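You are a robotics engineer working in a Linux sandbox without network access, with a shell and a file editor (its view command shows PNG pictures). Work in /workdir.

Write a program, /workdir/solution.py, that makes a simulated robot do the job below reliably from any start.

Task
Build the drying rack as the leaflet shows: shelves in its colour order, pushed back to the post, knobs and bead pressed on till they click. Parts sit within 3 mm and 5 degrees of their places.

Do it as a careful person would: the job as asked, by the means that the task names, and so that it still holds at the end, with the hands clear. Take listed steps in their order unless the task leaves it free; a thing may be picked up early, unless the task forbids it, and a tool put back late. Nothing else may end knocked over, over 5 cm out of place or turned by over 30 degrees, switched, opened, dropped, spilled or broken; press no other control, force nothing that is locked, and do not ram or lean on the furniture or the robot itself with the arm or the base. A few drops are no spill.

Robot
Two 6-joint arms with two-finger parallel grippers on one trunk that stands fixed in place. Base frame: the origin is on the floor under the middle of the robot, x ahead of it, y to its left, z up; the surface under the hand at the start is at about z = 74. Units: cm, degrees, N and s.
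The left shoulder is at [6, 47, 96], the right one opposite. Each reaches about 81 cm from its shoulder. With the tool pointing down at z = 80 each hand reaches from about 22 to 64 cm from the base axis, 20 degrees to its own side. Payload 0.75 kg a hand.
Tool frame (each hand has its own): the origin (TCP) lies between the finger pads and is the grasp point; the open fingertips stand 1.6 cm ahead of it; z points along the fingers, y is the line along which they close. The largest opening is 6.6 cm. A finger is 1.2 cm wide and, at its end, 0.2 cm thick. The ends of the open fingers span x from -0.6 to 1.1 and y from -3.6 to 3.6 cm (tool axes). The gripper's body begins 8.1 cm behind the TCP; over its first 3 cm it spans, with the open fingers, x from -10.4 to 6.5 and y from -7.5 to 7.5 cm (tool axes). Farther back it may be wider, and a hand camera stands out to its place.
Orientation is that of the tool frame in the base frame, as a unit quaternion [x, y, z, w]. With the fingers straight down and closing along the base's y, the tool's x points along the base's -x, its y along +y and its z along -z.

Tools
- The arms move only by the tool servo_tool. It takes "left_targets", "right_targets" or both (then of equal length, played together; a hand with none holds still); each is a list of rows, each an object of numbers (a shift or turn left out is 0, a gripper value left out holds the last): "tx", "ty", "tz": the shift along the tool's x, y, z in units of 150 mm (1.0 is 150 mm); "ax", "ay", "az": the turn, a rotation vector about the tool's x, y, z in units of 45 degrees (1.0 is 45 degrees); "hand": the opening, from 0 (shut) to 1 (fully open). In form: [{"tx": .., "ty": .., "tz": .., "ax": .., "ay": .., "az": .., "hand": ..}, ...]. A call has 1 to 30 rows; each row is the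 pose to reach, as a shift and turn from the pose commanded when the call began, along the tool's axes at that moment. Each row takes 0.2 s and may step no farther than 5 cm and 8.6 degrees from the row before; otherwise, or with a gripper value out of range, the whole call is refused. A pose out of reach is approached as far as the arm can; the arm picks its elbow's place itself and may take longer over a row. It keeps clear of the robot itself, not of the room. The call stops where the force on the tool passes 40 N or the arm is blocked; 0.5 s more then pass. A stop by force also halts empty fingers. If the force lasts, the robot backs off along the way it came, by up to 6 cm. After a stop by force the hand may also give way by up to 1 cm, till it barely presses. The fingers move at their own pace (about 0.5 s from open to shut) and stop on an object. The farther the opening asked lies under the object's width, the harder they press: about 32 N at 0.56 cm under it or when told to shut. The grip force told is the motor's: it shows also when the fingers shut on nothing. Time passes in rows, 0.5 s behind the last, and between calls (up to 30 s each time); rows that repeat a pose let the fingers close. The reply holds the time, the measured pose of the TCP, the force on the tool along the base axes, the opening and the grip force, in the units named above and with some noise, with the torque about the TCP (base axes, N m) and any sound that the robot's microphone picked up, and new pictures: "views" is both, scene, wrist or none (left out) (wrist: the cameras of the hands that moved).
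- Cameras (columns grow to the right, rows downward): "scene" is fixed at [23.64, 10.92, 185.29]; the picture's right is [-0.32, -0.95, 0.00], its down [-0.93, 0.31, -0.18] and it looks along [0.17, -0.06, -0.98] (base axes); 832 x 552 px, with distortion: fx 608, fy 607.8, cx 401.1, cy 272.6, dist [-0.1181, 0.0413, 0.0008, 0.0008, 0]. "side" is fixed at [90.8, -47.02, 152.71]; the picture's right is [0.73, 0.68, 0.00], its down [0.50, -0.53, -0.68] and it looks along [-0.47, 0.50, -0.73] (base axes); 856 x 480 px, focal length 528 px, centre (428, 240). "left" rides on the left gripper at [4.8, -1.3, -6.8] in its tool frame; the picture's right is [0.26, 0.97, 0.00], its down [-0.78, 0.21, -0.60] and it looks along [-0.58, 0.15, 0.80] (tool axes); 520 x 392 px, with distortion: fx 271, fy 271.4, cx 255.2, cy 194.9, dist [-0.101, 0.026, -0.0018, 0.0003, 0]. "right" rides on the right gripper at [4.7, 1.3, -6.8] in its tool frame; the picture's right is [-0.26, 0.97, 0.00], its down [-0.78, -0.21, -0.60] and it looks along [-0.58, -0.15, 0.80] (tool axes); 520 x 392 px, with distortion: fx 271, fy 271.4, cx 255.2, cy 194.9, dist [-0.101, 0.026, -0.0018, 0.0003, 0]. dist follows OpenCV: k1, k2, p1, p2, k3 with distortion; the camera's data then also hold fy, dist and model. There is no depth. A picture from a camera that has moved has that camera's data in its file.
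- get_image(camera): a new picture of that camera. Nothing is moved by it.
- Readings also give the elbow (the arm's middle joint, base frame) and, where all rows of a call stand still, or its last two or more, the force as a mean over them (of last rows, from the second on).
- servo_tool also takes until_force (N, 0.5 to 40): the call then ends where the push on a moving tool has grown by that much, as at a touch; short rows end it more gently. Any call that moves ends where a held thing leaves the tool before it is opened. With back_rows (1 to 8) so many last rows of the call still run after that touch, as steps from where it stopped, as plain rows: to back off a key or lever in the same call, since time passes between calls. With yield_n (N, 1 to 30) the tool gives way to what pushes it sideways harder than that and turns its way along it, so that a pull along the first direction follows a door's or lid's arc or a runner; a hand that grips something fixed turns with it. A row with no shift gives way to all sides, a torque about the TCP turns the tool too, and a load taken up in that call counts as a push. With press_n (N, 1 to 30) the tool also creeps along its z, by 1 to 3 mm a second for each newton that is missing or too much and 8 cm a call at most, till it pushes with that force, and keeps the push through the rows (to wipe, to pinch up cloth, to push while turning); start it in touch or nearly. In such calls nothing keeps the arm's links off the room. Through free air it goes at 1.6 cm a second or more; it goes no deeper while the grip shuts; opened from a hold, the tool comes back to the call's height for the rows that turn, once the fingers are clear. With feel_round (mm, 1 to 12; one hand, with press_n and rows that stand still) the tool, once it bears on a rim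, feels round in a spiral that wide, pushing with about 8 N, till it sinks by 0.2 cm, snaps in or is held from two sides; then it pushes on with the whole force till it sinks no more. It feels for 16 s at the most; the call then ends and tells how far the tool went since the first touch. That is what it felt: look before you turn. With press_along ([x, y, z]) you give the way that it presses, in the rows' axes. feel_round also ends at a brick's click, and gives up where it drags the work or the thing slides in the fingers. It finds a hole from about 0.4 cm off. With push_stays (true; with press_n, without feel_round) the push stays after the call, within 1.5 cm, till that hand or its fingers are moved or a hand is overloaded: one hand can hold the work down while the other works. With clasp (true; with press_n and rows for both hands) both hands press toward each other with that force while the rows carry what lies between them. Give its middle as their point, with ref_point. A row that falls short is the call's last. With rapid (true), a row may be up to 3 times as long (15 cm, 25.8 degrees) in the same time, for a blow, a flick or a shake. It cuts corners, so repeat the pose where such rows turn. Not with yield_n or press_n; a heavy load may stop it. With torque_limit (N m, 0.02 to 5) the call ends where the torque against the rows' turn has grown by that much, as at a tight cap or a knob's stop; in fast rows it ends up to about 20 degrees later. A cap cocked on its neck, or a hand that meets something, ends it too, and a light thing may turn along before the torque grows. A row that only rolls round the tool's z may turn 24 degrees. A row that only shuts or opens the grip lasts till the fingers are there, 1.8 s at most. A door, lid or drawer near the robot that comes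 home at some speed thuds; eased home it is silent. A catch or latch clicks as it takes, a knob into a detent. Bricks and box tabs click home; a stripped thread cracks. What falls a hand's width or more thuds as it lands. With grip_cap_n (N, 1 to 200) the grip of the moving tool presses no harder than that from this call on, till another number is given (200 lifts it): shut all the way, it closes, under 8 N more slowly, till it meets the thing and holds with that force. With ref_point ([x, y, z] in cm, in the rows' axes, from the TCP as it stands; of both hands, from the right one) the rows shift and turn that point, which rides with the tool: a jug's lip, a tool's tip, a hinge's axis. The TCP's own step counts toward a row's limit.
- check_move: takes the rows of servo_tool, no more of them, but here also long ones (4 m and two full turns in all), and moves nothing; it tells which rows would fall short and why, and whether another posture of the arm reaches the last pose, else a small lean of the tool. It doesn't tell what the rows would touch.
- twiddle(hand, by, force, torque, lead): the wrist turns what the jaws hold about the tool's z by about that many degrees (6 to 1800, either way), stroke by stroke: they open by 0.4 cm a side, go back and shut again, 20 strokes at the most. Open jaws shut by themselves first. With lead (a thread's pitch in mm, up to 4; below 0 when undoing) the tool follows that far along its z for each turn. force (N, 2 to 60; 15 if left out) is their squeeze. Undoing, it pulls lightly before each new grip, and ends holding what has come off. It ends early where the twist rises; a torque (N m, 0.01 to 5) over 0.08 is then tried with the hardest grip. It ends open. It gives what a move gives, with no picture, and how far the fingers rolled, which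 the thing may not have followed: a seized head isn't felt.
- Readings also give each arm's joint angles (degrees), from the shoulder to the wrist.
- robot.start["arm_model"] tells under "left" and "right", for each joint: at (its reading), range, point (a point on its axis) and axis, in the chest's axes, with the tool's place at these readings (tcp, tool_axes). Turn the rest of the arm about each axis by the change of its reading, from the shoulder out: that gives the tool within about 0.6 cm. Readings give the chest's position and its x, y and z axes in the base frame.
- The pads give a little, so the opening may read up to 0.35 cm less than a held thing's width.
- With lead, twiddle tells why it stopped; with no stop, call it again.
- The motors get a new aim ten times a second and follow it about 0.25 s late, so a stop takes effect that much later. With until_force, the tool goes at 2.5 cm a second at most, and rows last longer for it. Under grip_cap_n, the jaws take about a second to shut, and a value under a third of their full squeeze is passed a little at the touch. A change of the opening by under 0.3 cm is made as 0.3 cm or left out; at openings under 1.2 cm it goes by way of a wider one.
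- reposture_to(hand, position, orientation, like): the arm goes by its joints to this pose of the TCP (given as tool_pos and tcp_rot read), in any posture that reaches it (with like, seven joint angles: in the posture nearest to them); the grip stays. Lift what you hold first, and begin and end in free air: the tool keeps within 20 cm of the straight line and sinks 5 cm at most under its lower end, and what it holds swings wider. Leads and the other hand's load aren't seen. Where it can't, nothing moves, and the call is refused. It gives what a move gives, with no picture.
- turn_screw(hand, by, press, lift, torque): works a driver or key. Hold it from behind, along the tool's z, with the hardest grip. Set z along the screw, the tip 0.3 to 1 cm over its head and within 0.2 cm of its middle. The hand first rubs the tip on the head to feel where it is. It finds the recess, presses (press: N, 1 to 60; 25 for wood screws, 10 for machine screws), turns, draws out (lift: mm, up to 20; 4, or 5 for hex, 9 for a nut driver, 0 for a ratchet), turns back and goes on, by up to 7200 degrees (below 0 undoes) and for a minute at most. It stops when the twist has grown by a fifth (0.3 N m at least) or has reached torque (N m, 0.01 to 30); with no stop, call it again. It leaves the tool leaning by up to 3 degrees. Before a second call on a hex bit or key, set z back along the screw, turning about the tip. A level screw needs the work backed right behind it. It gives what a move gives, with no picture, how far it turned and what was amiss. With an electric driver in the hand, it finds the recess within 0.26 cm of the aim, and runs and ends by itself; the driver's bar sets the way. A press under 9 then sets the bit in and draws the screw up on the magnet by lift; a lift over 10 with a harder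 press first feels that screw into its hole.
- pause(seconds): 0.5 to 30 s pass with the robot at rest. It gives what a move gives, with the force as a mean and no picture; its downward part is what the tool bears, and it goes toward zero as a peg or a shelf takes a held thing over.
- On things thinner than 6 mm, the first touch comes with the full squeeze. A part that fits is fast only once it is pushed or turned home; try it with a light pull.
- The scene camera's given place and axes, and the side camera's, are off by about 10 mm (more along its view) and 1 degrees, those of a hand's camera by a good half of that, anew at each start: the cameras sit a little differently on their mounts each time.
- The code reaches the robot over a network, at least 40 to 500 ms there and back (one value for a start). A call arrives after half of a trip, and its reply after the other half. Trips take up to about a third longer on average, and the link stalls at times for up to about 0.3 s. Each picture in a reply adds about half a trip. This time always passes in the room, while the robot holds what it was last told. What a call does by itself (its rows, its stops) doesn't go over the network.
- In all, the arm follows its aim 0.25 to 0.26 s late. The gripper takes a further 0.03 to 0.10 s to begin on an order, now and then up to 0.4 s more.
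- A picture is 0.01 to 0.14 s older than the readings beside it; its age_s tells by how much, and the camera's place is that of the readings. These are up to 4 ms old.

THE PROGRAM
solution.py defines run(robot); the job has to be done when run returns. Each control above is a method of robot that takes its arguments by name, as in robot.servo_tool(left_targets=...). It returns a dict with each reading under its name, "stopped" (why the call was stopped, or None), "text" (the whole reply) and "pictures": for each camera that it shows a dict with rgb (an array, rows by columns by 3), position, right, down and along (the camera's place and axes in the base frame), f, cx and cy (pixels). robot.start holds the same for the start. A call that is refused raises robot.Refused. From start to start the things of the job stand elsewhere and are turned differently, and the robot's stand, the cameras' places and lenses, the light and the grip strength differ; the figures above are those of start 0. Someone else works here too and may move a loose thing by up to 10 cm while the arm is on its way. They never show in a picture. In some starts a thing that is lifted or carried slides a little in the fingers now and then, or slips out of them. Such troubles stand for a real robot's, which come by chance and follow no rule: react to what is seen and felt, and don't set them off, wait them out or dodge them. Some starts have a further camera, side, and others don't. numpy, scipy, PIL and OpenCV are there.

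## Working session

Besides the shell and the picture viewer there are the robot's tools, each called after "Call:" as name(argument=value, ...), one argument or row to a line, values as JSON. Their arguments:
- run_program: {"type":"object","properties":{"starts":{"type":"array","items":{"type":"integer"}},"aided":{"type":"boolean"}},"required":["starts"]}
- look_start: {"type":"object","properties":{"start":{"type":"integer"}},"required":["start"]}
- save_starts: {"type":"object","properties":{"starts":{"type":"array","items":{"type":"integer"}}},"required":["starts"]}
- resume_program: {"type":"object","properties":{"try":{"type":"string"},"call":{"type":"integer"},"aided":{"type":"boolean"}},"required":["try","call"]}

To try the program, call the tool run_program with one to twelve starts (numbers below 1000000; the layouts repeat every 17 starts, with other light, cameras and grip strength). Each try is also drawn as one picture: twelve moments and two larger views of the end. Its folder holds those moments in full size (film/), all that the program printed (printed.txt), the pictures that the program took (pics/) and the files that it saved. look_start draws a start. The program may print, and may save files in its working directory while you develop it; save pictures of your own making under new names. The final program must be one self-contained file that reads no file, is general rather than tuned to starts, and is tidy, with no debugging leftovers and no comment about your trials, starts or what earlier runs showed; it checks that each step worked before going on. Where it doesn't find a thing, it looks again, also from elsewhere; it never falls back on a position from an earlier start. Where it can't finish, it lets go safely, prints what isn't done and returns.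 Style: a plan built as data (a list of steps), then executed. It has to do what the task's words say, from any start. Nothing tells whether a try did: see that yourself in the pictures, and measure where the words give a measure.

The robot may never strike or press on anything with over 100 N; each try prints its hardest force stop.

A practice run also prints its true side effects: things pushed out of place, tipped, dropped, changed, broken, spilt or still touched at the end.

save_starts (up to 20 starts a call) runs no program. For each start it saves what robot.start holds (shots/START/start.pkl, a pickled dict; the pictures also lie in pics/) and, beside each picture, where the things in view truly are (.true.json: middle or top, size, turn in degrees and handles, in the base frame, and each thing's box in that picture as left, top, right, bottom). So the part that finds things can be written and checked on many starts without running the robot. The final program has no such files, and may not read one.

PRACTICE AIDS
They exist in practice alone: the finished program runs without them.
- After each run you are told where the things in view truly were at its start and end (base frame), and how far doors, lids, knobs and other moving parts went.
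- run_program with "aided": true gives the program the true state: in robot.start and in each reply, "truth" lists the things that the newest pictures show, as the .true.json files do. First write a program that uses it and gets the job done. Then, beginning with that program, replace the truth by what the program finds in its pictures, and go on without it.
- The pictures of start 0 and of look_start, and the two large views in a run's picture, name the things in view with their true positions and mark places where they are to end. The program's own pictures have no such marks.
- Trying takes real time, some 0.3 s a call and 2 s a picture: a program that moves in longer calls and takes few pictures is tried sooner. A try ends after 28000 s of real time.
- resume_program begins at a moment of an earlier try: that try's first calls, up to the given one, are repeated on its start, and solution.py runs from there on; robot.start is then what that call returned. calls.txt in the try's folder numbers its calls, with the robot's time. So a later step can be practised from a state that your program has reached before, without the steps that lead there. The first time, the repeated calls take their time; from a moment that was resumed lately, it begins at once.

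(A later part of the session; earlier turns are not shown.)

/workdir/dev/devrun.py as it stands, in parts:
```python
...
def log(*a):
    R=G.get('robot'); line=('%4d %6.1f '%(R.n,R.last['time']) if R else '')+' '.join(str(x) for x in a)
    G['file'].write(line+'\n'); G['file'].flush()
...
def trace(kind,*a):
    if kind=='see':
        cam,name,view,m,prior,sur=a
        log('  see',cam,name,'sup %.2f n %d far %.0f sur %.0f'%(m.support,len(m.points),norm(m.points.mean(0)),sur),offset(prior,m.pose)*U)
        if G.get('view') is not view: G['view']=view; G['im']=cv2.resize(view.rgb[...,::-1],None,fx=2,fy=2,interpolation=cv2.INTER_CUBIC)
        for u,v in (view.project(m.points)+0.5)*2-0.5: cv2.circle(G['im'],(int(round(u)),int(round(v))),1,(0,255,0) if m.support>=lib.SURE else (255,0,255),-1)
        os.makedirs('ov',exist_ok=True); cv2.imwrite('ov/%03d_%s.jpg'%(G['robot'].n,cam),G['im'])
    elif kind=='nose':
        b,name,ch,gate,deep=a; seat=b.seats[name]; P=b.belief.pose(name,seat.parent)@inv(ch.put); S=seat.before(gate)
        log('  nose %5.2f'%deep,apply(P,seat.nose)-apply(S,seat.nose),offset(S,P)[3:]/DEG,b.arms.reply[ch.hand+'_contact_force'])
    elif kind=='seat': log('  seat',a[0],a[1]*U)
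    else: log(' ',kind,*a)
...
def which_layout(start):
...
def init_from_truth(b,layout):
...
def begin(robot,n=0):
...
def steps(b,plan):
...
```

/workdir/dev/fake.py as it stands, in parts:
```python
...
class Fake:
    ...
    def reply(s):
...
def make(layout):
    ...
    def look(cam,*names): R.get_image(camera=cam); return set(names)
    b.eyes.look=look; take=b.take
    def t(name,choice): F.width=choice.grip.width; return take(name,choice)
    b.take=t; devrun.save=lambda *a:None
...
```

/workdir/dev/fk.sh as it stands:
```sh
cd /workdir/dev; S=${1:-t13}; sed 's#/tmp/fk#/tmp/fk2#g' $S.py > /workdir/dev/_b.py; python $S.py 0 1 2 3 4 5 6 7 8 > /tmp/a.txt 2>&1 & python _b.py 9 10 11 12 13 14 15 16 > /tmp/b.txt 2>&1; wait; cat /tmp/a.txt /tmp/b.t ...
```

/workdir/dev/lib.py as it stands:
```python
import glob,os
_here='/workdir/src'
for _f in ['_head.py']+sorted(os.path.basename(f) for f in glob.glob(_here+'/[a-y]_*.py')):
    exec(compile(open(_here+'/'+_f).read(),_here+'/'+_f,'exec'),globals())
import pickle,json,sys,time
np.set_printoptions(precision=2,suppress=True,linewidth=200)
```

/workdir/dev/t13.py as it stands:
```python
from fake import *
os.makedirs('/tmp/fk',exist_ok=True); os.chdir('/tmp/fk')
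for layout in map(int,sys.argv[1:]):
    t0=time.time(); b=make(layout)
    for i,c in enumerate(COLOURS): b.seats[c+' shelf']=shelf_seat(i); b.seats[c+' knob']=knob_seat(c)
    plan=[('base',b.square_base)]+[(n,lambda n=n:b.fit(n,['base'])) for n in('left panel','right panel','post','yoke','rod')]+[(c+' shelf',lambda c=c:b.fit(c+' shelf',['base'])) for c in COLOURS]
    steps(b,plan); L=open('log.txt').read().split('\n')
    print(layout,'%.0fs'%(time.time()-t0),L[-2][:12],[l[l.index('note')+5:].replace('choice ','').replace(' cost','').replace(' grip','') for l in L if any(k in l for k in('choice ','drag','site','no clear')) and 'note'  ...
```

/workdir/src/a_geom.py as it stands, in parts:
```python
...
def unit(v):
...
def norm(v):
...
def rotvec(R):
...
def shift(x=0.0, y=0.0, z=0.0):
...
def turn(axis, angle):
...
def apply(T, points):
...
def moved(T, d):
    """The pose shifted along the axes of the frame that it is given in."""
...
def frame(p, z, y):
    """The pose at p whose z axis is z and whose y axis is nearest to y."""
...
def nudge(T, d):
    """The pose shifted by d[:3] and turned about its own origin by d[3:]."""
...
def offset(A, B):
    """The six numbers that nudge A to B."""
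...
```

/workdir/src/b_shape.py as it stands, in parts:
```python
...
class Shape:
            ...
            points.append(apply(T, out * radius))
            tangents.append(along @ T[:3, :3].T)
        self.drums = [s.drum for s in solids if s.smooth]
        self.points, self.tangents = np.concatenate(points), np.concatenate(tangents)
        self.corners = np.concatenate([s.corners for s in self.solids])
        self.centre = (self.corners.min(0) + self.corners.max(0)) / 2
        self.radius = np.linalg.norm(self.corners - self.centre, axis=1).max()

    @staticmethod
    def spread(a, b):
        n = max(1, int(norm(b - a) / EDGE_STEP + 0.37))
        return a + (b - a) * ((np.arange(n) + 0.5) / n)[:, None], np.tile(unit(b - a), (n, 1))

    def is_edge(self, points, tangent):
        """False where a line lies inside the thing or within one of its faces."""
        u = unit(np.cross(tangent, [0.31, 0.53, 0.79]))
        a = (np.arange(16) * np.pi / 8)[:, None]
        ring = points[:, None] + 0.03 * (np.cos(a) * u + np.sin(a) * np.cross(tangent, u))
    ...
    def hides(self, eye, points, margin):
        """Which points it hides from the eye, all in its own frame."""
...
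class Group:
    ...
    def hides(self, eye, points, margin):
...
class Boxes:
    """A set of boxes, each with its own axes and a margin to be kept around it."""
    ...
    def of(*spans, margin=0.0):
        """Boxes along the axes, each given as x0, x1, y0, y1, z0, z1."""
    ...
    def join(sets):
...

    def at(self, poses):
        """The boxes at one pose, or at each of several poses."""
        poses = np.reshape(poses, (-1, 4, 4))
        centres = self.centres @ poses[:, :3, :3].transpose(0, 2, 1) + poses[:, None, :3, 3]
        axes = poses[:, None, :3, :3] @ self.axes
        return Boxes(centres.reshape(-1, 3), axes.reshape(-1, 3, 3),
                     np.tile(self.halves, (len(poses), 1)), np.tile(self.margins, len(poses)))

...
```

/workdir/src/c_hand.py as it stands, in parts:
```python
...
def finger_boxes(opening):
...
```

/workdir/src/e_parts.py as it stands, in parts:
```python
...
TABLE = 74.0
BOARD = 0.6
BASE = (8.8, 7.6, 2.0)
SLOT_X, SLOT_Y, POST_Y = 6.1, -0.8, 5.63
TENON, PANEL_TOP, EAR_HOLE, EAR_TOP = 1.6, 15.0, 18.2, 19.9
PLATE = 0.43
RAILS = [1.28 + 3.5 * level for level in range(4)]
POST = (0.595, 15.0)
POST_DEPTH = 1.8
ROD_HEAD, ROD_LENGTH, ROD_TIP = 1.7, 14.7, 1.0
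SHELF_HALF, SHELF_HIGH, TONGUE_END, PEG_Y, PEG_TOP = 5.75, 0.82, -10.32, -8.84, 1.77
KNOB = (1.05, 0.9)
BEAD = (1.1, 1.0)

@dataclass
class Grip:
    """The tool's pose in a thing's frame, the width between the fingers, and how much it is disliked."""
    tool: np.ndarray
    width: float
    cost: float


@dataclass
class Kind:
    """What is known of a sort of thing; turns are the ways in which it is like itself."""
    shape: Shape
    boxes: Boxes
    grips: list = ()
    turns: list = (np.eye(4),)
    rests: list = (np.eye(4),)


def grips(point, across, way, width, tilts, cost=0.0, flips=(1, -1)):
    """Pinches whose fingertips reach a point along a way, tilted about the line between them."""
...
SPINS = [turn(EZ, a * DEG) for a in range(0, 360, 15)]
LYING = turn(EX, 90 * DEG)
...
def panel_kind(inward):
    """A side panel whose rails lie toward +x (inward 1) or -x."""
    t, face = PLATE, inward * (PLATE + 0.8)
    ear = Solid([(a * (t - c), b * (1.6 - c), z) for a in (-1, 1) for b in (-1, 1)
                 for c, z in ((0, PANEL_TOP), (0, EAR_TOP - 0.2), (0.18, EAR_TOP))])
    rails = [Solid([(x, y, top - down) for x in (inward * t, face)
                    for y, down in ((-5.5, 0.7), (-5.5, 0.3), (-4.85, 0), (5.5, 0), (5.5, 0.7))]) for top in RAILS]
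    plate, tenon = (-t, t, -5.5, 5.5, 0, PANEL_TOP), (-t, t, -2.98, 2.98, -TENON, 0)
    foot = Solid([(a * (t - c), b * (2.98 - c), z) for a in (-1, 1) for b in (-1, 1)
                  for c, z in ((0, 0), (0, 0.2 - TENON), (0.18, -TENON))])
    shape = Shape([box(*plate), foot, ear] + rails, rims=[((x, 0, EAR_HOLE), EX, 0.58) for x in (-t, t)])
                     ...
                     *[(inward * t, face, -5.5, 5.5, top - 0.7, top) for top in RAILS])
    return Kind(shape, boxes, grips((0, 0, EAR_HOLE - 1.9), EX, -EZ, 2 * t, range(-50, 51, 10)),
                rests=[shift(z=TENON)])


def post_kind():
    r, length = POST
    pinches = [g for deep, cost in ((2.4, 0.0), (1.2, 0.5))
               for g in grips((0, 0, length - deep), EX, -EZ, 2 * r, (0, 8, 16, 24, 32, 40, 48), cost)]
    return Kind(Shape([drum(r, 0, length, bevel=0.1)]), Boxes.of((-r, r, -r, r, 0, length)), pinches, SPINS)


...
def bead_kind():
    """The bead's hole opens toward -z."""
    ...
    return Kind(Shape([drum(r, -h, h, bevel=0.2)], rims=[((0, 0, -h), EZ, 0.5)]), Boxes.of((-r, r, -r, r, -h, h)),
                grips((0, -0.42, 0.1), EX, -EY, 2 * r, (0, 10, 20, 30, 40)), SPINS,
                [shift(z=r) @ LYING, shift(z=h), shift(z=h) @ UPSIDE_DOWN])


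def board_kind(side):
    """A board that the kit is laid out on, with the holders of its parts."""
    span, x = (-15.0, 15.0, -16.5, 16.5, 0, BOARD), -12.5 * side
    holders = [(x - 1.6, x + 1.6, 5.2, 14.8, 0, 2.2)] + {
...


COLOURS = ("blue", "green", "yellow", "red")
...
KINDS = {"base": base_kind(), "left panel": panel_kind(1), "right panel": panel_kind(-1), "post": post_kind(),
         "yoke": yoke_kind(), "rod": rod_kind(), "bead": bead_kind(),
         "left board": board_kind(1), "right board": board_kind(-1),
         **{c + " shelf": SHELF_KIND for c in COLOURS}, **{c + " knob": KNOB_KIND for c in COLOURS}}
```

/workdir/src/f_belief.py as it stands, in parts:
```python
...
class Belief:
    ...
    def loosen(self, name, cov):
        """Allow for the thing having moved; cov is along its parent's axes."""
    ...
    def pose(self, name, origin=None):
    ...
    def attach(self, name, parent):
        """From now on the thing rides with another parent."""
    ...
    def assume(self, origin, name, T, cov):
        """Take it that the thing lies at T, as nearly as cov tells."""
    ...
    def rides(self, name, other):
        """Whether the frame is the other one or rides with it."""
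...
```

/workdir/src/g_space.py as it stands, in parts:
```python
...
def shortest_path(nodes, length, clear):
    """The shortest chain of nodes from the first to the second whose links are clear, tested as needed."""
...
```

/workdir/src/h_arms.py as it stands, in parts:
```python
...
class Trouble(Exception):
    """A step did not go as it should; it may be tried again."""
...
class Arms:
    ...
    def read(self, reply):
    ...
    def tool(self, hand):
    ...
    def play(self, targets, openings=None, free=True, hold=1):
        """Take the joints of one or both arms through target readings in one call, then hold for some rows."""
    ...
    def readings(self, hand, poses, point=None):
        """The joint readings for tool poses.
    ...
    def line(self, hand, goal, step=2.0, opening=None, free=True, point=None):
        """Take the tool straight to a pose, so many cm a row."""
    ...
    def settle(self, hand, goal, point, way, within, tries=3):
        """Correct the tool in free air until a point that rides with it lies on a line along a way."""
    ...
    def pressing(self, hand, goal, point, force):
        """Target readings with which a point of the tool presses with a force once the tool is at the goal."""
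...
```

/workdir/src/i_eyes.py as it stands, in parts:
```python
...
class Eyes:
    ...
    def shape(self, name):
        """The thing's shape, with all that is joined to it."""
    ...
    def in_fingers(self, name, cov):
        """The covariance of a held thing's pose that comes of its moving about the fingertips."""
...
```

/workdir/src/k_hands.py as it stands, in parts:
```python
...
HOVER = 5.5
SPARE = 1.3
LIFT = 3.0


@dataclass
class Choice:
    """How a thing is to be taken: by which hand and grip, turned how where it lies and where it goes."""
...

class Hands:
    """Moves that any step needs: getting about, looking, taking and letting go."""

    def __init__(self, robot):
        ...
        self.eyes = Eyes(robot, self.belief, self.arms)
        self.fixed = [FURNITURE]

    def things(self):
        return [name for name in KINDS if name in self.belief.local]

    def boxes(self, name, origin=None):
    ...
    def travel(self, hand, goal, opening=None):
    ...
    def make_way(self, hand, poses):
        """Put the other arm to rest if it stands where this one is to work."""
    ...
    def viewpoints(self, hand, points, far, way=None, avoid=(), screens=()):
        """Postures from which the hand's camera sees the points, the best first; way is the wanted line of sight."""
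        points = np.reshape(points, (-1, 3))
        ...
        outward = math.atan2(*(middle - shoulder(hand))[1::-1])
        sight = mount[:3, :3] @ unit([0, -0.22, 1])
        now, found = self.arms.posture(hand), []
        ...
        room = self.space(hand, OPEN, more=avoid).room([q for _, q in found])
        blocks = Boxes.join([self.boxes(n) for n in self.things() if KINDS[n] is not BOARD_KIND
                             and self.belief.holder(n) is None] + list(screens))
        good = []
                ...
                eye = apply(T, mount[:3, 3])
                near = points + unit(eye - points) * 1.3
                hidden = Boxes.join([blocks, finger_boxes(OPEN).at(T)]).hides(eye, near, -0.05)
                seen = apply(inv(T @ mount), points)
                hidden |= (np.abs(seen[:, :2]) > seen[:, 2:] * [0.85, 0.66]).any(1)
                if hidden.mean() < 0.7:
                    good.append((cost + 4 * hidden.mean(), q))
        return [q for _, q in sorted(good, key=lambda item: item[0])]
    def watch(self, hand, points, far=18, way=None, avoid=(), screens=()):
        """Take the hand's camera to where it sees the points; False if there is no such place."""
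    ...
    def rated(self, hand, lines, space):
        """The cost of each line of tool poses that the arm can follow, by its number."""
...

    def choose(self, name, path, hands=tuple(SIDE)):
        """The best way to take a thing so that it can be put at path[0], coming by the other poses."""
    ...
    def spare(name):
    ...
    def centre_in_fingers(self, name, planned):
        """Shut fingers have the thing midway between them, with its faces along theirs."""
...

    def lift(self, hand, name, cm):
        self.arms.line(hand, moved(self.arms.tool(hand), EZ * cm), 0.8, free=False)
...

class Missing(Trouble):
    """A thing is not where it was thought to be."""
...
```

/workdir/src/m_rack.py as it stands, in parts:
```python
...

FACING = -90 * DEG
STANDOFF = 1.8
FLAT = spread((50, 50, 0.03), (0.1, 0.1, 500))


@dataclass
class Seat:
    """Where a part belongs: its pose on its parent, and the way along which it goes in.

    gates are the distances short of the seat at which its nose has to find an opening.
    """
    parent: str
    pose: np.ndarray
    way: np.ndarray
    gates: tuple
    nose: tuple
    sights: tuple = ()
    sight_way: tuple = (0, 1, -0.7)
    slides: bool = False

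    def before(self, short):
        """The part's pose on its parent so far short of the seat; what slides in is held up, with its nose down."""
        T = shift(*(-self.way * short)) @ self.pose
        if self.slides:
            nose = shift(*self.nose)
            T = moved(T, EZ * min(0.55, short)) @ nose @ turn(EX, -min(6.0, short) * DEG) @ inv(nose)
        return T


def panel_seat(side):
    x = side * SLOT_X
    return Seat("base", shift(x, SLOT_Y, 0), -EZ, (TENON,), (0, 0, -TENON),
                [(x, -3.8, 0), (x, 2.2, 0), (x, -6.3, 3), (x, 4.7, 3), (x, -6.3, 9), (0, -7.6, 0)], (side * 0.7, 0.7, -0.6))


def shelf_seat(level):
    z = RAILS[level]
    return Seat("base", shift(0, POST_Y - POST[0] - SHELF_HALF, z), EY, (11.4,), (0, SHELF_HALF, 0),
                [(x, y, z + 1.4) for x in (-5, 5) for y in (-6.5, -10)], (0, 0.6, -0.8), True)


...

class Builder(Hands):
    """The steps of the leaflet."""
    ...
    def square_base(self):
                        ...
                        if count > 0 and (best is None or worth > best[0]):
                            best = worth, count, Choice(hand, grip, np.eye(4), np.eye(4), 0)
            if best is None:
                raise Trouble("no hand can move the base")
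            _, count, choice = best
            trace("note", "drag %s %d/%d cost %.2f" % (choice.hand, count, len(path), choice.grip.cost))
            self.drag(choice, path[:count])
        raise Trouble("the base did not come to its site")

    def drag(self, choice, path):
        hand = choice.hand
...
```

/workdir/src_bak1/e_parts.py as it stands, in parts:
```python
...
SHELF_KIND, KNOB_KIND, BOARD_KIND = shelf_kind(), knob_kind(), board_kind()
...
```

```bash
cd /workdir; cat > dev/ed.py <<'E'
def sub(p,*pairs):
    p='/workdir/src/'+p; s=open(p).read()
    for a,b in pairs:
        assert a in s,(p,a); s=s.replace(a,b)
    open(p,'w').write(s)
def between(p,a,b,new):
    p='/workdir/src/'+p; s=open(p).read(); i=s.index(a); j=s.index(b,i) if b else len(s)
    open(p,'w').write(s[:i]+new+s[j:])
E
cd dev; python - <<'E'
from ed import *
sub('b_shape.py',('''    def at(self, poses):
        """The boxes at one pose''','''    def __getitem__(self, index):
        return Boxes(self.centres[index], self.axes[index], self.halves[index], self.margins[index])

    def at(self, poses):
        """The boxes at one pose'''))
between('k_hands.py','@dataclass\nclass Choice','class Hands:','''@dataclass
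class Hold:
    """How a thing is taken: by which hand and grip, turned how where it lies and where it goes."""
    name: str
    hand: str
    grip: Grip
    take: np.ndarray
    put: np.ndarray


def backed(T, cm):
    return T @ shift(z=-cm)


def lifted(T):
    return [T, moved(T, EZ * LIFT)]


''')
sub('k_hands.py',('LIFT = 3.0\n','LIFT = 3.0\nAWKWARD = 5.0\n'),
 ('self.fixed = [FURNITURE]\n','self.fixed = [FURNITURE]\n        self.reserved = Boxes.of()\n        self.holds = {}\n'),
 ('if KINDS[n] is not BOARD_KIND\n                             and','if n not in BOARDS\n                             and'),
 ('unit([0, -0.22, 1])','unit([0, -0.3, 1])'),
 ('"""Postures from which the hand\'s camera sees the points, the best first; way is the wanted line of sight."""',
  '"""Postures from which the hand\'s camera sees the points, the best first.\n\n        The first points count most; way is the wanted line of sight.\n        """'),
 ('''                if hidden.mean() < 0.7:
                    good.append((cost + 4 * hidden.mean(), q))''','''                lost = np.average(hidden, weights=1 / (1.0 + np.arange(len(points))))
                if lost < 0.6:
                    good.append((cost + 8 * lost, q))'''),
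 ('finger_boxes(OPEN).at(T)]).hides(eye, near, -0.05)','finger_boxes(OPEN - 1).at(T), finger_boxes(OPEN).at(T)]).hides(eye, near, -0.05)'),
 ('near = points + unit(eye - points) * 1.3','near = points + unit(eye - points) * 0.6'))
between('k_hands.py','    def choose(self','    @staticmethod\n    def spare','''    def options(self, name, path, hands=tuple(SIDE)):
        """The ways to hold a thing at path[0] and along the other poses: cost and turn by hand and grip."""
        kind, found = KINDS[name], {}
        opening = min(OPEN, max(grip.width for grip in kind.grips) + SPARE)
        for hand in hands:
            space = self.space(hand, opening, without=[name], alone=True)
            space.all = Boxes.join([space.all, kind.boxes.at(path[0])])
            for number, grip in enumerate(kind.grips):
                tools = [[P @ T @ grip.tool for P in path] for T in kind.turns]
                costs = self.rated(hand, {i: poses + [backed(poses[0], HOVER * 0.8)] for i, poses in enumerate(tools)
                                          if abs(poses[0][2, 1]) < 0.5 and poses[0][2, 2] < -0.4}, space)
                if costs:
                    best = min(costs, key=costs.get)
                    found[hand, number] = costs[best] + grip.cost / 2, kind.turns[best]
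        return found

    def ground(self, points):
        """The height of the table or board under each point."""
        on = [(np.abs(apply(inv(self.belief.pose(n)), points)[..., :2]) < BOARD_HALF).all(-1)
              for n in BOARDS if n in self.belief.local]
        return TABLE + BOARD * np.any(on, axis=0)

    def spots(self, name):
        """Poses in which the thing can be set down, clear of all else and near to either hand."""
        kind, found = KINDS[name], []
        others = Boxes.join(self.fixed[1:] + [self.reserved] + [self.boxes(n)[int(n in BOARDS):] for n in self.things()
                                                                if not self.belief.rides(n, name)])
        grid = np.array([(x, y, 0) for x in np.arange(30, 58, 2.0) for y in np.arange(-50, 51, 2.0)])
        outline = kind.shape.corners - kind.shape.centre
        for rest in kind.rests:
            spins = len(kind.turns) > 4 and abs(rest[2, 2]) > 0.9
            for R in [turn(EZ, a * DEG) @ rest for a in range(0, 1 if spins else 360, 45)]:
                under = self.ground(grid[:, None] + (outline + unit(outline) * 0.8) @ R[:3, :3].T)
                middle = apply(R, kind.shape.centre) * [1, 1, 0]
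                poses = np.array([moved(R, p - middle + EZ * z) for p, z in zip(grid, under[:, 0])])
                room = kind.boxes.at(poses).room(others).reshape(len(poses), -1).min(1)
                for side in SIDE.values():
                    cost = np.linalg.norm(grid - [40, 16 * side, 0], axis=1) - 6 * room
                    cost[(room < 0.8) | (np.ptp(under, axis=1) > 0)] = np.inf
                    found += [poses[cost.argmin()]] if np.isfinite(cost.min()) else []
        return found

    def choose(self, name, path, hands=tuple(SIDE)):
        """How to take a thing toward path[0], and where to set it down on the way if one hold will not do."""
        places = [self.belief.pose(name), None]
        options = [self.options(name, lifted(places[0])), self.options(name, path, hands)]

        def best(i, j):
            return min([(options[i][key][0] + options[j][key][0], key) for key in options[i] if key in options[j]],
                       default=(np.inf, None))

        if best(0, 1)[0] > AWKWARD and options[0] and options[1]:
            places += self.spots(name)
            options += [self.options(name, lifted(T)) for T in places[2:]]
        stops = shortest_path(range(len(places)), lambda i, j: best(i, j)[0] + AWKWARD * 0.7, lambda i, j: True)
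        if stops is None:
            raise Trouble("no hand can take the %s to its place (%d, %d)" % (name, len(options[0]), len(options[1])))
        hand, number = key = best(0, stops[1])[1]
        take, put = options[0][key][1], options[stops[1]][key][1]
        trace("note", "choice %s %s cost %.1f grip %d stops %d" % (name, hand, best(0, stops[1])[0], number, len(stops)))
        return Hold(name, hand, KINDS[name].grips[number], take, put @ inv(take)), places[stops[1]]

    def take(self, hold):
        """Bring the fingers to a thing, by sight, and shut them on it."""
        name, hand, arms, width = hold.name, hold.hand, self.arms, hold.grip.width

        def goal():
            return self.belief.pose(name) @ hold.take @ hold.grip.tool

        self.make_way(hand, [goal(), backed(goal(), HOVER)])
        for _ in range(3):
            before = goal()
            self.travel(hand, backed(before, HOVER * 0.8), OPEN)
            if not self.eyes.look(hand, name):
                raise Missing(name)
            if gap(before, goal())[0] < 1.2 and gap(before, goal())[1] < 10 * DEG:
                break
        arms.line(hand, backed(goal(), 3.0), 0.9, min(OPEN, width + self.spare(name)))
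        arms.line(hand, backed(goal(), 1.7), 0.7, point=FINGERTIP)
        arms.settle(hand, backed(goal(), 1.6), FINGERTIP, goal()[:3, 2], 0.1)
        arms.line(hand, goal(), 0.6, free=False, point=FINGERTIP)
        trace("miss", "take", arms.miss(hand, goal(), FINGERTIP))
        if norm(arms.miss(hand, goal(), FINGERTIP)) > 0.5:
            arms.line(hand, backed(goal(), HOVER * 0.8), free=False)
            raise Trouble("the fingers did not get down to the " + name)
        arms.settle(hand, goal(), FINGERTIP, goal()[:3, 2], 0.12, 1)
        found = arms.grip(hand, 0)
        trace("note", "grip %s %.2f for %.2f, force %s" % (name, found, width, arms.reply[hand + "_gripper_force"]))
        if not width - 0.6 < found < width + 0.3:
            arms.grip(hand, width + self.spare(name))
            arms.line(hand, backed(arms.tool(hand), HOVER * 0.8))
            self.belief.loosen(name, SHIFTED)
            raise Trouble("the fingers did not shut on the %s as they should" % name)
        self.holds[name] = hold
        self.belief.attach(name, hand)
        self.belief.loosen(name, self.eyes.in_fingers(name, spread((0.03, 0.1, 0.03), (1.0, 0.7, 1.0))))
        self.centre_in_fingers(name, inv(hold.take @ hold.grip.tool))

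''')
between('k_hands.py','    def lift(self','class Missing','''    def lift(self, hold):
        """Raise a thing clear of where it lay, and see how it sits in the fingers."""
        height = self.belief.pose(hold.name)[2, 3] + LIFT
        for _ in range(3):
            rise = height - self.belief.pose(hold.name)[2, 3]
            if rise < 0.6:
                break
            self.arms.line(hold.hand, moved(self.arms.tool(hold.hand), EZ * rise), 0.8, free=False)
            self.eyes.look(hold.hand, hold.name)

    def set_down(self, hold, place):
        """Put a held thing down on the table or a board."""
        hand = hold.hand

        def goal(high):
            return moved(place @ hold.put @ inv(self.belief.local[hold.name]), EZ * high)

        self.make_way(hand, [goal(0), goal(LIFT)])
        self.travel(hand, goal(LIFT))
        self.eyes.look(hand, hold.name)
        self.arms.line(hand, goal(0.8), 0.8)
        self.arms.line(hand, goal(-0.15), 0.3, free=False)
        self.let_go(hold)
        self.belief.loosen(hold.name, spread(0.3, 5))
        self.belief.assume(None, hold.name, place @ hold.put, FLAT)
        self.arms.grip(hand, OPEN)
        if not self.eyes.look(hand, hold.name):
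            raise Missing(hold.name)

    def let_go(self, hold, parent=None):
        """Open the fingers and draw them back."""
        name, hand = hold.name, hold.hand
        del self.holds[name]
        self.belief.attach(name, parent)
        self.belief.loosen(name, spread(0.08, 1.0))
        self.arms.grip(hand, min(OPEN, self.arms.opening[hand] + self.spare(name) + 0.1))
        self.arms.line(hand, backed(self.arms.tool(hand), HOVER * 0.75), 1.0, free=False)


''')
sub('k_hands.py',('AWKWARD = 5.0\n','AWKWARD = 5.0\nFLAT = spread((50, 50, 0.03), (0.1, 0.1, 500))\n'))
sub('e_parts.py',('BOARD = 0.6\n','BOARD, BOARD_HALF = 0.6, (15.0, 16.5)\n'),
  ('span, x = (-15.0, 15.0, -16.5, 16.5, 0, BOARD), -12.5 * side','(w, l), x = BOARD_HALF, -12.5 * side\n    span = (-w, w, -l, l, 0, BOARD)'),
  ('''range(-50, 51, 10)),
                rests=[shift(z=TENON)])''','''range(-50, 51, 10)),
                rests=[shift(z=t) @ turn(EY, -inward * 90 * DEG)])'''),
  ('Boxes.of((-r, r, -r, r, 0, length)), pinches, SPINS)','Boxes.of((-r, r, -r, r, 0, length)), pinches, SPINS,\n                [shift(z=r) @ LYING])'),
  ('(0, 8, 16, 24, 32, 40, 48), cost)','range(0, 57, 8), cost)'),
  ('grips((0, -0.42, 0.1), EX, -EY, 2 * r, (0, 10, 20, 30, 40))','grips((0, -0.42, 0.1), EX, -EY, 2 * r, (-45, 0, 10, 20, 30, 45))'))
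between('m_rack.py','FACING = ','class Builder','''FACING = -90 * DEG
BRINK = 0.55
STROKE = 0.8 * np.array([1, 1, 0.75, 0.56, 0.37, 0.19, 0])
PECKS = [(0, 0)] * 2 + [(r * math.cos(a), r * math.sin(a)) for r in (0.11, 0.2) for a in np.array([0, 2, 4, 1, 3, 5]) * np.pi / 3]
NUDGED = spread((0.03, 0.03, 0.005), (0.03, 0.03, 0.15))


@dataclass
class Seat:
    """Where a part belongs: its pose on its parent, and the way along which its nose goes in.

    Each of the gates lists distances short of the seat: where the nose has to find an opening,
    and where it is then looked at on its way on. The other hand's camera looks at the sights.
    """
    parent: str
    pose: np.ndarray
    way: np.ndarray
    nose: tuple
    gates: list
    sights: list
    sight_way: tuple
    catch: float = 0.08
    standoff: float = 3.0
    slides: bool = False

    def before(self, short):
        """The part's pose on its parent so far short of the seat; what slides in is held up, with its nose down."""
        T = shift(*(-self.way * short)) @ self.pose
        if self.slides and short > 0:
            nose = shift(*self.nose)
            T = moved(T, EZ * min(0.55, short * 0.5)) @ nose @ turn(EX, -min(6.0, short) * DEG) @ inv(nose)
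        return T

    def shorts(self):
        first = self.gates[0][0]
        return [0, first / 3, first / 1.5, first, first + self.standoff]


def panel_seat(side):
    x = side * SLOT_X
    return Seat("base", shift(x, SLOT_Y, 0), -EZ, (0, 0, -TENON), [(TENON, TENON - 0.6, -0.1)],
                [(x, -3.8, 0), (x, 2.2, 0), (x, -6.3, 3), (x, 4.7, 3), (x, -6.3, 9), (0, -7.6, 0)], (side * 0.7, 0.7, -0.6))


def shelf_seat(level):
    z = RAILS[level]
    return Seat("base", shift(0, POST_Y - POST[0] - SHELF_HALF, z), EY, (0, SHELF_HALF, 0), [(11.4, 10.2, 7.5, 4, 1, -0.03)],
                [(x, y, z + 1.6) for y in (-6.6, -10) for x in (-5, 5)], (0, 0.6, -0.8), 0.15, 1.6, True)


def knob_seat(colour):
    peg = PEG_TOP - SHELF_HIGH
    return Seat(colour + " shelf", shift(0, PEG_Y, SHELF_HIGH + KNOB[1]), -EZ, (0, 0, -KNOB[1]), [(peg, peg - 0.55)],
                [(0, PEG_Y, PEG_TOP + 0.1), (-1.7, PEG_Y, 1), (1.7, PEG_Y, 1), (-4, -SHELF_HALF, 1), (4, -SHELF_HALF, 1)],
                (0, 0.5, -0.4), standoff=2.2)


EARS = [(x, SLOT_Y + y, EAR_TOP) for y in (-1.7, 1.7) for x in (-SLOT_X, SLOT_X)]
SEATS = {
    "left panel": panel_seat(-1),
    "right panel": panel_seat(1),
    "post": Seat("base", shift(0, POST_Y, -POST_DEPTH), -EZ, (0, 0, 0), [(POST_DEPTH, POST_DEPTH - 0.6, -0.1)],
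                 [(0, POST_Y, 0), (0, POST_Y, 3), (0, POST_Y, 7)], (0, 1, -0.6), 0.07),
    "yoke": Seat("base", shift(0, SLOT_Y, PANEL_TOP + PLATE), -EZ, (0, 0, -PLATE), [(EAR_TOP - PANEL_TOP, 4.3, 3.2, -0.1)],
                 [(x, y, z - 1.5) for x, y, z in EARS] + [(x, -3.4, EAR_TOP + 1.2) for x in (-8, 0, 8)], (0.3, 1, -0.35), 0.1),
    "rod": Seat("base", frame((-SLOT_X - PLATE, SLOT_Y, EAR_HOLE), EX, EZ), EX, (0, 0, ROD_LENGTH),
                [(ROD_LENGTH, 14.1, 13.1, 8.5, 4.0), (ROD_LENGTH - 2 * SLOT_X, 1.9, 0.9, 0)],
                [(x, SLOT_Y - 0.5, EAR_HOLE) for x in (-8.6, -10, -13, 0, 4)] + EARS, (0.1, 0.9, -0.4), standoff=2.5),
    "bead": Seat("rod", shift(z=ROD_LENGTH - ROD_TIP + BEAD[1]), -EZ, (0, 0, -BEAD[1]), [(ROD_TIP, ROD_TIP - 0.5)],
                 [(0, 0, ROD_LENGTH + z) for z in (0.3, 1.5, -3)], (0, 0, 0), standoff=2.5),
}


''')
sub('m_rack.py',('Choice(hand, grip, np.eye(4), np.eye(4), 0)','Hold("base", hand, grip, np.eye(4), np.eye(4))'),
  ('_, count, choice = best','_, count, hold = best'),('(choice.hand, count, len(path), choice.grip.cost)','(hold.hand, count, len(path), hold.grip.cost)'),('self.drag(choice, path','self.drag(hold, path'))
between('m_rack.py','    def drag(self',None,'''    def drag(self, hold, path):
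        hand = hold.hand
        self.make_way(hand, [T @ hold.grip.tool for T in path[::4] + path[-1:]])
        self.take(hold)
        poses = [moved(T @ inv(self.belief.local["base"]), EZ * 0.1) for T in path]
        self.arms.run(hand, self.arms.readings(hand, poses), free=False)
        self.arms.line(hand, poses[-1], free=False)
        self.let_go(hold)
        self.belief.loosen("base", spread(0.6, (2, 2, 8)))
        self.belief.assume(None, "base", path[-1], FLAT)
        self.arms.grip(hand, OPEN)
        if not self.eyes.look(hand, "base"):
            raise Missing("base")

    # Parts that go into a seat

    def seated(self, name, short=0.0):
        """The part's pose in the room when it is so far short of its seat."""
        seat = self.seats[name]
        return self.belief.pose(seat.parent) @ seat.before(short)

    def way(self, name):
        seat = self.seats[name]
        return self.belief.pose(seat.parent)[:3, :3] @ seat.way

    def nose(self, hold):
        """The part's nose in the tool's frame."""
        return apply(self.belief.pose(hold.name, hold.hand) @ inv(hold.put), self.seats[hold.name].nose)

    def tool_for(self, hold, short, aside=(0, 0)):
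        """The tool's pose when the part is so far short of its seat, and a little beside its way."""
        T = self.seated(hold.name, short) @ hold.put @ inv(self.belief.pose(hold.name, hold.hand))
        return moved(T, frame((0, 0, 0), self.way(hold.name), EX)[:3, :2] @ aside)

    def short(self, hold):
        """How far the part's nose is short of its seat."""
        return float(self.way(hold.name) @ self.arms.miss(hold.hand, self.tool_for(hold, 0), self.nose(hold)))

    def fetch(self, name, hands=tuple(SIDE)):
        """Take a part such that it can go into its seat; where one hold will not do, set it down in between."""
        for _ in range(4):
            hold, spot = self.choose(name, [self.seated(name, d) for d in self.seats[name].shorts()], hands)
            self.take(hold)
            self.lift(hold)
            if spot is None:
                return hold
            self.set_down(hold, spot)
        raise Trouble("the %s cannot be taken as it has to be" % name)

    def bring(self, hold):
        """Carry the part before its seat, and tell which cameras look on."""
        name, hand, seat = hold.name, hold.hand, self.seats[hold.name]
        poses, cameras = [self.tool_for(hold, d) for d in seat.shorts()], [hand]
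        parent, opening = self.belief.pose(seat.parent), self.arms.opening[hand]
        sweep = self.sweep(hand, poses + [backed(poses[0], HOVER), moved(poses[-1], EZ * 5)], opening + SPARE)
        loads = KINDS[name].boxes.at([T @ self.belief.local[name] for T in poses])
        way = self.belief.pose("base")[:3, :3] @ (seat.sight_way if any(seat.sight_way) else (0.3, 0.9, -0.3))
        if self.watch(OTHER[hand], apply(parent, seat.sights), 19, way, [sweep, loads], [self.sweep(hand, poses[3:4], opening)]):
            cameras.append(OTHER[hand])
        else:
            self.make_way(hand, poses)
        if seat.slides:
            above = moved(poses[-1], EZ * max(0.0, PLATFORM + 3 - self.seated(name)[2, 3]))
            self.travel(hand, moved(above, -self.way(name) * 1.5))
            self.sight(hold, [hand])
            self.arms.line(hand, moved(self.tool_for(hold, seat.shorts()[-1]), EZ * 1.5), 1.5)
        else:
            self.travel(hand, poses[-1])
        self.sight(hold, cameras)
        return cameras

    def sight(self, hold, cameras):
        """See how the part lies to its seat; either may have been nudged."""
        name, parent = hold.name, self.seats[hold.name].parent
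        self.belief.loosen("base", NUDGED)
        self.belief.loosen(name, self.eyes.in_fingers(name, spread((0.015, 0.005, 0.015), (0.1, 0.3, 0.1))))
        marks = dict.fromkeys(["base", parent])
        seen = set().union(*[self.eyes.look(camera, *marks, name) for camera in cameras])
        trace("nose", self, hold)
        if name not in seen:
            raise Trouble("the %s cannot be seen in the fingers" % name)

    def along(self, hold, shorts, aside=(0, 0), free=False):
        """Take the part through points of its way in."""
        poses = [self.tool_for(hold, d, aside) for d in shorts]
        self.arms.run(hold.hand, self.arms.readings(hold.hand, poses, self.nose(hold)), free=free)

    def aim(self, hold, gate, aside, cameras):
        """Draw the nose back and bring it to the brink of an opening, until it is seen to stand before it."""
        for _ in range(3):
            back = np.arange(self.short(hold), gate + BRINK + STROKE[0], 0.7)[1:]
            self.along(hold, np.r_[back, gate + BRINK + STROKE], aside, free=True)
            self.sight(hold, cameras)
            miss = self.arms.miss(hold.hand, self.tool_for(hold, self.short(hold), aside), self.nose(hold))
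            if norm(miss) < self.seats[hold.name].catch:
                break

    def advance(self, hold, short, aside, cameras):
        """Take the part on along its way in; False if something holds it up."""
        now = self.short(hold)
        self.along(hold, np.linspace(now, short, 8)[1:], aside)
        self.sight(hold, cameras)
        if 0.2 < self.short(hold) - short < 0.45:
            self.along(hold, [short - 0.12, short - 0.25], aside)
            self.sight(hold, cameras)
        return self.short(hold) - short < 0.25

    def insert(self, hold, cameras):
        """Take the part in by sight; where its nose meets a rim, it is drawn back and tried a little aside."""
        for gate, *stops in self.seats[hold.name].gates:
            for aside in PECKS:
                trace("note", "peck %s %.1f %s" % (hold.name, gate, np.array(aside)))
                self.aim(hold, gate, aside, cameras)
                if all(self.advance(hold, short, aside, cameras) for short in stops):
                    break
            else:
                raise Trouble("the %s does not go in" % hold.name)

    def leave(self, hold, cameras):
        """Let go of a part in its seat, and see how it sits."""
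        name, seat = hold.name, self.seats[hold.name]
        self.let_go(hold, seat.parent)
        self.belief.local[name] = self.belief.local[name] @ inv(hold.put)
        self.belief.loosen("base", NUDGED)
        for camera in cameras:
            self.eyes.look(camera, "base", name)
        trace("seat", name, offset(seat.pose, self.belief.local[name]))

    def fit(self, name):
        """Take a part and put it into its seat."""
        hold = self.fetch(name)
        cameras = self.bring(hold)
        self.insert(hold, cameras)
        self.leave(hold, cameras)
''')
import re
p='/workdir/dev/devrun.py'; s=open(p).read()
i=s.index("    elif kind=='nose':"); j=s.index("    elif kind=='seat'")
s=s[:i]+'''    elif kind=='nose':
        b,h=a; seat=b.seats[h.name]; P=b.belief.pose(h.name,seat.parent)@inv(h.put); sh=b.short(h); S=seat.before(sh)
        log('  nose %5.2f'%sh,apply(P,seat.nose)-apply(S,seat.nose),offset(S,P)[3:]/DEG,b.arms.reply[h.hand+'_contact_force'],'base',b.belief.pose('base')[:3,3],rotvec(b.belief.pose('base')[:3,:3]@rot(EZ*np.pi/2))/DEG)
'''+s[j:]
open(p,'w').write(s)
p='/workdir/dev/fake.py'; s=open(p).read()
s=s.replace('def t(name,choice): F.width=choice.grip.width; return take(name,choice)','def t(hold): F.width=hold.grip.width; return take(hold)')
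open(p,'w').write(s)
open('/workdir/dev/t13.py','w').write('''from fake import *
os.makedirs('/tmp/fk',exist_ok=True); os.chdir('/tmp/fk')
for layout in map(int,sys.argv[1:]):
    t0=time.time(); b=make(layout)
    for i,c in enumerate(COLOURS): b.seats[c+' shelf']=shelf_seat(i); b.seats[c+' knob']=knob_seat(c)
    def fit(n):
        try: b.fit(n)
        except Trouble as e:
            log('note FAIL',n,e); b.holds.pop(n,None); b.belief.put(n,b.seats[n].pose,spread(0.05,0.3),b.seats[n].parent)
    plan=[('base',b.square_base)]+[(n,lambda n=n:fit(n)) for n in['left panel','right panel','post','yoke','rod','bead']+[c+k for c in COLOURS for k in(' shelf',' knob')]]
    steps(b,plan); L=open('log.txt').read().split('\\n')
    print(layout,'%.0fs'%(time.time()-t0),L[-2][:12],[l[l.index('note')+5:].replace('choice ','').replace(' cost','').replace(' grip ','g').replace(' stops 2','') for l in L if any(k in l for k in('choice ','site','no clear','FAIL')) and 'note' in l],[l for l in L if 'FAKE' in l][:1],flush=True)
''')
E
cd /workdir; timeout 560 bash dev/fk.sh
```

```text
0 18s  376  563.7  [site [45.    1.   -1.57], L L 0.1g13, R R 0.2g15, post L 0.6g7, yoke R 0.6g3, rod L 0.1g3, bead R 0.1g4, blue L 0.0g6, blue knob L 0.3g4, green R 0.7g6, green knob R 0.1g2, yellow L 0.1g4, yellow knob L 0.2g5, red R 0.1g6, red knob R 0.1g3] []
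1 16s  391  584.6  [site [45.    1.5  -1.48], L L 0.1g13, R R 0.2g15, post L 0.3g7, yoke R 0.7g3, rod L 0.1g3, bead R 0.1g4, blue L 0.3g6, blue knob L 0.2g2, green R 1.6g6, green knob R 0.1g2, yellow L 0.9g23, yellow knob L 0.0g0, red R 0.1g6, red knob R 0.1g3] []
2 19s  389  579.4  [site [45.    3.   -1.57], L L 0.1g13, R R 0.3g15, post L 0.3g7, yoke R 0.7g3, rod L 0.2g4, bead R 0.1g4, blue L 0.3g6, blue knob L 4.4g14 stops 3, blue knob L 1.7g11, green R 0.4g6, green knob R 0.1g2, yellow L 0.2g5, yellow knob L 0.0g0, red R 0.2g11, red knob R 0.1g3] []
3 26s  202  300.2  [site [47.    9.5  -1.48], L L 0.0g11, R R 1.2g18, post L 0.1g5, yoke R 2.6g34, rod L 0.4g2, no clear way for the R arm, no clear way for the R arm, bead R 0.9g8, FAIL bead no clear way for the R arm, blue L 0.6g6, blue knob L 0.1g2, FAIL blue knob no clear way for the R arm, green R 2.6g35, FAIL green no clear way for the R arm, green knob R 0.6g6, FAIL green knob no clear way for the R arm, yellow L 0.0g4, FAIL yellow no clear way for the R arm, yellow knob L 2.0g8, FAIL yellow knob no clear way for the R arm, red L 1.6g21, FAIL red no clear way for the R arm, red knob R 0.5g7, FAIL red knob no clear way for the R arm] []
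4 16s  378  584.8  [site [45.    3.   -1.57], L L 0.1g13, R R 0.2g14, post L 0.3g7, yoke R 0.7g3, rod L 0.2g4, bead R 0.1g4, blue L 0.6g6, blue knob L 0.1g2, green R 0.7g6, green knob R 0.1g2, yellow L 0.1g8, yellow knob L 0.6g4, red R 0.6g8, red knob R 0.1g3] []
failed red knob KeyError(red knob)
5 14s  [site [45.   -5.   -1.57], L L 0.5g14, R R 0.0g11, FAIL post no hand can take the post to its place (28, 6), yoke R 0.2g4, rod L 0.2g2, bead R 0.0g3, blue L 0.4g15, blue knob L 0.1g2, green R 0.0g6, green knob R 0.2g2, yellow L 2.4g11, yellow knob L 0.5g7, red R 0.0g3] []
6 17s  355  537.1  [site [45.   -5.   -1.57], L L 0.5g17, R R 0.0g11, FAIL post no hand can take the post to its place (30, 6), yoke R 0.2g4, rod L 0.3g2, bead R 0.0g3, blue L 0.5g10, blue knob L 0.1g2, green R 0.0g6, green knob R 0.2g2, yellow L 0.6g12, yellow knob L 0.3g5, red R 0.0g3, red knob R 0.0g0] []
7 18s  393  590.2  [site [46.    0.5  -1.57], L L 0.1g13, R R 0.2g15, post L 1.8g7, yoke R 0.6g3, rod L 0.1g3, bead R 0.1g4, blue L 0.1g21 stops 3, blue R 0.0g6, blue knob L 0.1g2, green R 0.1g6, green knob R 0.2g2, yellow L 0.0g4, yellow knob L 0.0g1, red R 0.2g6, red knob R 0.1g3] []
8 15s  373  557.8  [site [45.    3.   -1.57], L L 0.1g13, R R 0.2g14, post L 0.3g7, yoke R 0.7g3, rod L 0.2g4, bead R 0.1g4, blue L 0.6g6, blue knob L 0.1g2, green R 0.8g6, green knob R 0.1g2, yellow L 1.3g23, yellow knob L 0.7g7, red R 0.9g6, red knob R 0.1g3] []
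9 17s  373  550.6  [site [45.    1.   -1.57], L L 0.1g13, R R 0.2g15, post L 0.6g7, yoke R 0.5g3, rod L 0.1g3, bead R 0.1g4, blue L 0.1g6, blue knob L 0.1g2, green R 0.1g10, green knob R 0.1g2, yellow L 0.7g23, yellow knob L 0.3g5, red R 0.4g6, red knob R 0.1g3] []
10 21s  378  560.5  [site [46.   -1.   -1.57], L L 0.2g15, R R 0.1g13, FAIL post no hand can take the post to its place (32, 2), yoke R 0.6g2, rod L 0.2g3, bead R 0.1g5, blue L 0.0g6, blue knob L 0.1g2, green R 1.1g6, green knob R 1.5g12 stops 3, green knob R 4.1g10, yellow L 0.3g4, yellow knob L 0.1g3, red R 0.0g4, red knob R 0.1g1] []
11 17s  382  573.7  [site [45.    3.5  -1.48], L L 0.0g11, R R 0.2g14, post L 0.3g7, yoke R 1.0g3, rod L 0.0g4, bead R 0.3g6, blue L 0.6g6, blue knob L 0.2g2, green R 0.2g10, green knob R 0.2g4, yellow L 1.3g23, yellow knob L 1.2g6, red R 0.5g6, red knob R 0.1g3] []
12 17s  373  553.0  [site [45.    0.   -1.57], L L 0.1g13, R R 0.1g13, post L 1.1g7, yoke R 0.6g2, rod L 0.1g3, bead R 0.1g5, blue L 0.0g6, blue knob L 0.4g5, green R 1.3g6, green knob R 0.1g2, yellow L 0.1g5, yellow knob L 1.9g9, red R 0.0g6, red knob R 0.1g1] []
13 17s  375  553.5  [site [45.    1.   -1.57], L L 0.1g13, R R 0.2g15, post L 0.6g7, yoke R 0.6g3, rod L 0.1g3, bead R 0.1g5, blue L 0.0g6, blue knob L 0.1g2, green R 0.0g6, green knob R 0.1g2, yellow L 0.0g4, yellow knob L 0.0g0, red R 0.0g8, red knob R 0.1g3] []
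14 17s  347  510.9  [site [45.   -4.   -1.57], L L 0.3g14, R R 0.0g11, FAIL post no hand can take the post to its place (37, 6), yoke R 0.2g5, rod L 0.3g2, bead R 0.0g2, blue L 0.3g6, blue knob L 0.6g7, green R 0.1g8, green knob R 0.2g2, yellow L 0.1g10, yellow knob L 2.0g9, red R 0.0g5, red knob R 0.0g1] []
15 17s  373  548.0  [site [45.    1.   -1.57], L L 0.1g13, R R 0.2g15, post L 0.6g7, yoke R 0.5g3, rod L 0.1g3, bead R 0.1g5, blue L 0.1g6, blue knob L 0.1g2, green R 2.6g6, green knob R 0.2g2, yellow L 0.1g10, yellow knob L 0.0g0, red R 0.4g4, red knob R 0.1g3] []
16 19s  389  574.8  [site [45.    1.   -1.57], L L 0.1g13, R R 0.2g15, post L 0.6g7, yoke R 0.6g3, rod L 0.1g3, bead R 0.1g5, blue L 1.2g1 stops 3, blue L 0.0g6, blue knob L 0.6g7, green R 0.1g6, green knob R 0.2g2, yellow L 0.2g5, yellow knob L 0.1g3, red R 0.2g6, red knob R 0.1g3] []
```

```bash
cd /workdir; cat >> src/m_rack.py <<'E'

    # Parts that click on

    def press(self, pushes, hold):
        """Press harder and harder, until there is a click.

        pushes gives for each hand a point of its tool, the way in which that presses, and whether it is to stay put.
        """
        arms = self.arms
        goals = {hand: arms.tool(hand) for hand in pushes}
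        trims = {hand: np.zeros(6) for hand in pushes}
        aims = {hand: self.belief.joints[hand] for hand in pushes}
        clicked = False
        for newtons in (2, 4, 6, 8, 10, 12, 14, 16, 18.5, 21, 23.5, 26, 28):
            paths = {}
            for hand, (point, way, stays) in pushes.items():
                if not stays:
                    goals[hand] = moved(goals[hand], -way * (way @ arms.miss(hand, goals[hand], point)))
                trims[hand] += 0.7 * offset(arms.tool(hand), goals[hand])
                aim = arms.pressing(hand, nudge(goals[hand], trims[hand]), point, way * newtons)
                paths[hand], aims[hand] = list(np.linspace(aims[hand], aim, 4)[1:]), aim
            reply = arms.play(paths, free=False)
            trace("press", self, hold, newtons, goals, pushes)
            clicked = "click" in str(reply.get("sound", ""))
            if clicked:
                break
        arms.play({hand: list(np.linspace(aims[hand], self.belief.joints[hand], 7)[1:]) for hand in pushes}, free=False)
        return clicked

    def fit_bead(self):
        """Press the bead onto the rod, whose head the left hand holds against it."""
        hold = self.fetch("bead", ["right"])
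        cameras = self.bring(hold)
        self.aim(hold, ROD_TIP, (0, 0), cameras)
        (_, number), (_, turned) = min(self.options("rod", [self.belief.pose("rod")] * 2, ["left"]).items(), key=lambda item: item[1][0])
        backing = Hold("rod", "left", KINDS["rod"].grips[number], turned, np.eye(4))
        self.take(backing)
        self.insert(hold, ["right"])
        way = self.way("bead")
        self.press({"right": (self.nose(hold), way, False), "left": (self.belief.local["rod"][:3, 3], -way, True)}, hold)
        self.leave(hold, ["right"])
        self.along(backing, [0.05, 0])
        self.leave(backing, ["left"])

    def fit_knob(self, name):
        hold = self.fetch(name)
        cameras = self.bring(hold)
        self.insert(hold, cameras)
        self.press({hold.hand: (self.nose(hold), self.way(name), False)}, hold)
        self.sight(hold, cameras)
        self.leave(hold, cameras)
E
python - <<'E'
p='/workdir/dev/devrun.py'; s=open(p).read()
s=s.replace("    elif kind=='seat'","""    elif kind=='press':
        b,h,N,goals,pushes=a
        log('  press',N,'short %.2f'%b.short(h),*[(hand,offset(goals[hand],b.arms.tool(hand))*U,b.arms.reply[hand+'_contact_force']) for hand in goals])
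    elif kind=='seat'""").replace("line=('%4d %6.1f '%(R.n,R.last['time']) if R else '')+' '.join(str(x) for x in a)","line=('%4d %6.1f '%(R.n,R.last['time']) if R else '')+' '.join(str(x) for x in a).replace('array','')")
open(p,'w').write(s)
E
cat > dev/x5.py <<'E'
from devrun import *
def plan(b):
    for i,c in enumerate(COLOURS): b.seats[c+' shelf']=shelf_seat(i); b.seats[c+' knob']=knob_seat(c)
    def survey():
        for h in SIDE: b.rest(h)
        b.eyes.look('scene',*b.things())
        for h in SIDE:
            T=b.belief.pose('base'); P=apply(T,KINDS['base'].shape.corners[::3])
            if b.watch(h,P,26): b.eyes.look(h,'base',h+' board')
            b.rest(h)
    P=[('survey',survey),('base',b.square_base)]+[(n,lambda n=n:b.fit(n)) for n in('left panel','right panel','post','yoke','rod')]+[('bead',b.fit_bead)]
    for c in COLOURS: P+=[(c+' shelf',lambda c=c:b.fit(c+' shelf')),(c+' knob',lambda c=c:b.fit_knob(c+' knob'))]
    return P
def run(robot):
    R=begin(robot); b=Builder(R); init_from_truth(b,which_layout(robot.start))
    steps(b,plan(b)[:10])
E
cat > solution.py <<'E'
import sys; sys.path.insert(0,'/workdir/dev')
from x5 import run
E
```

```text
(no output)
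```

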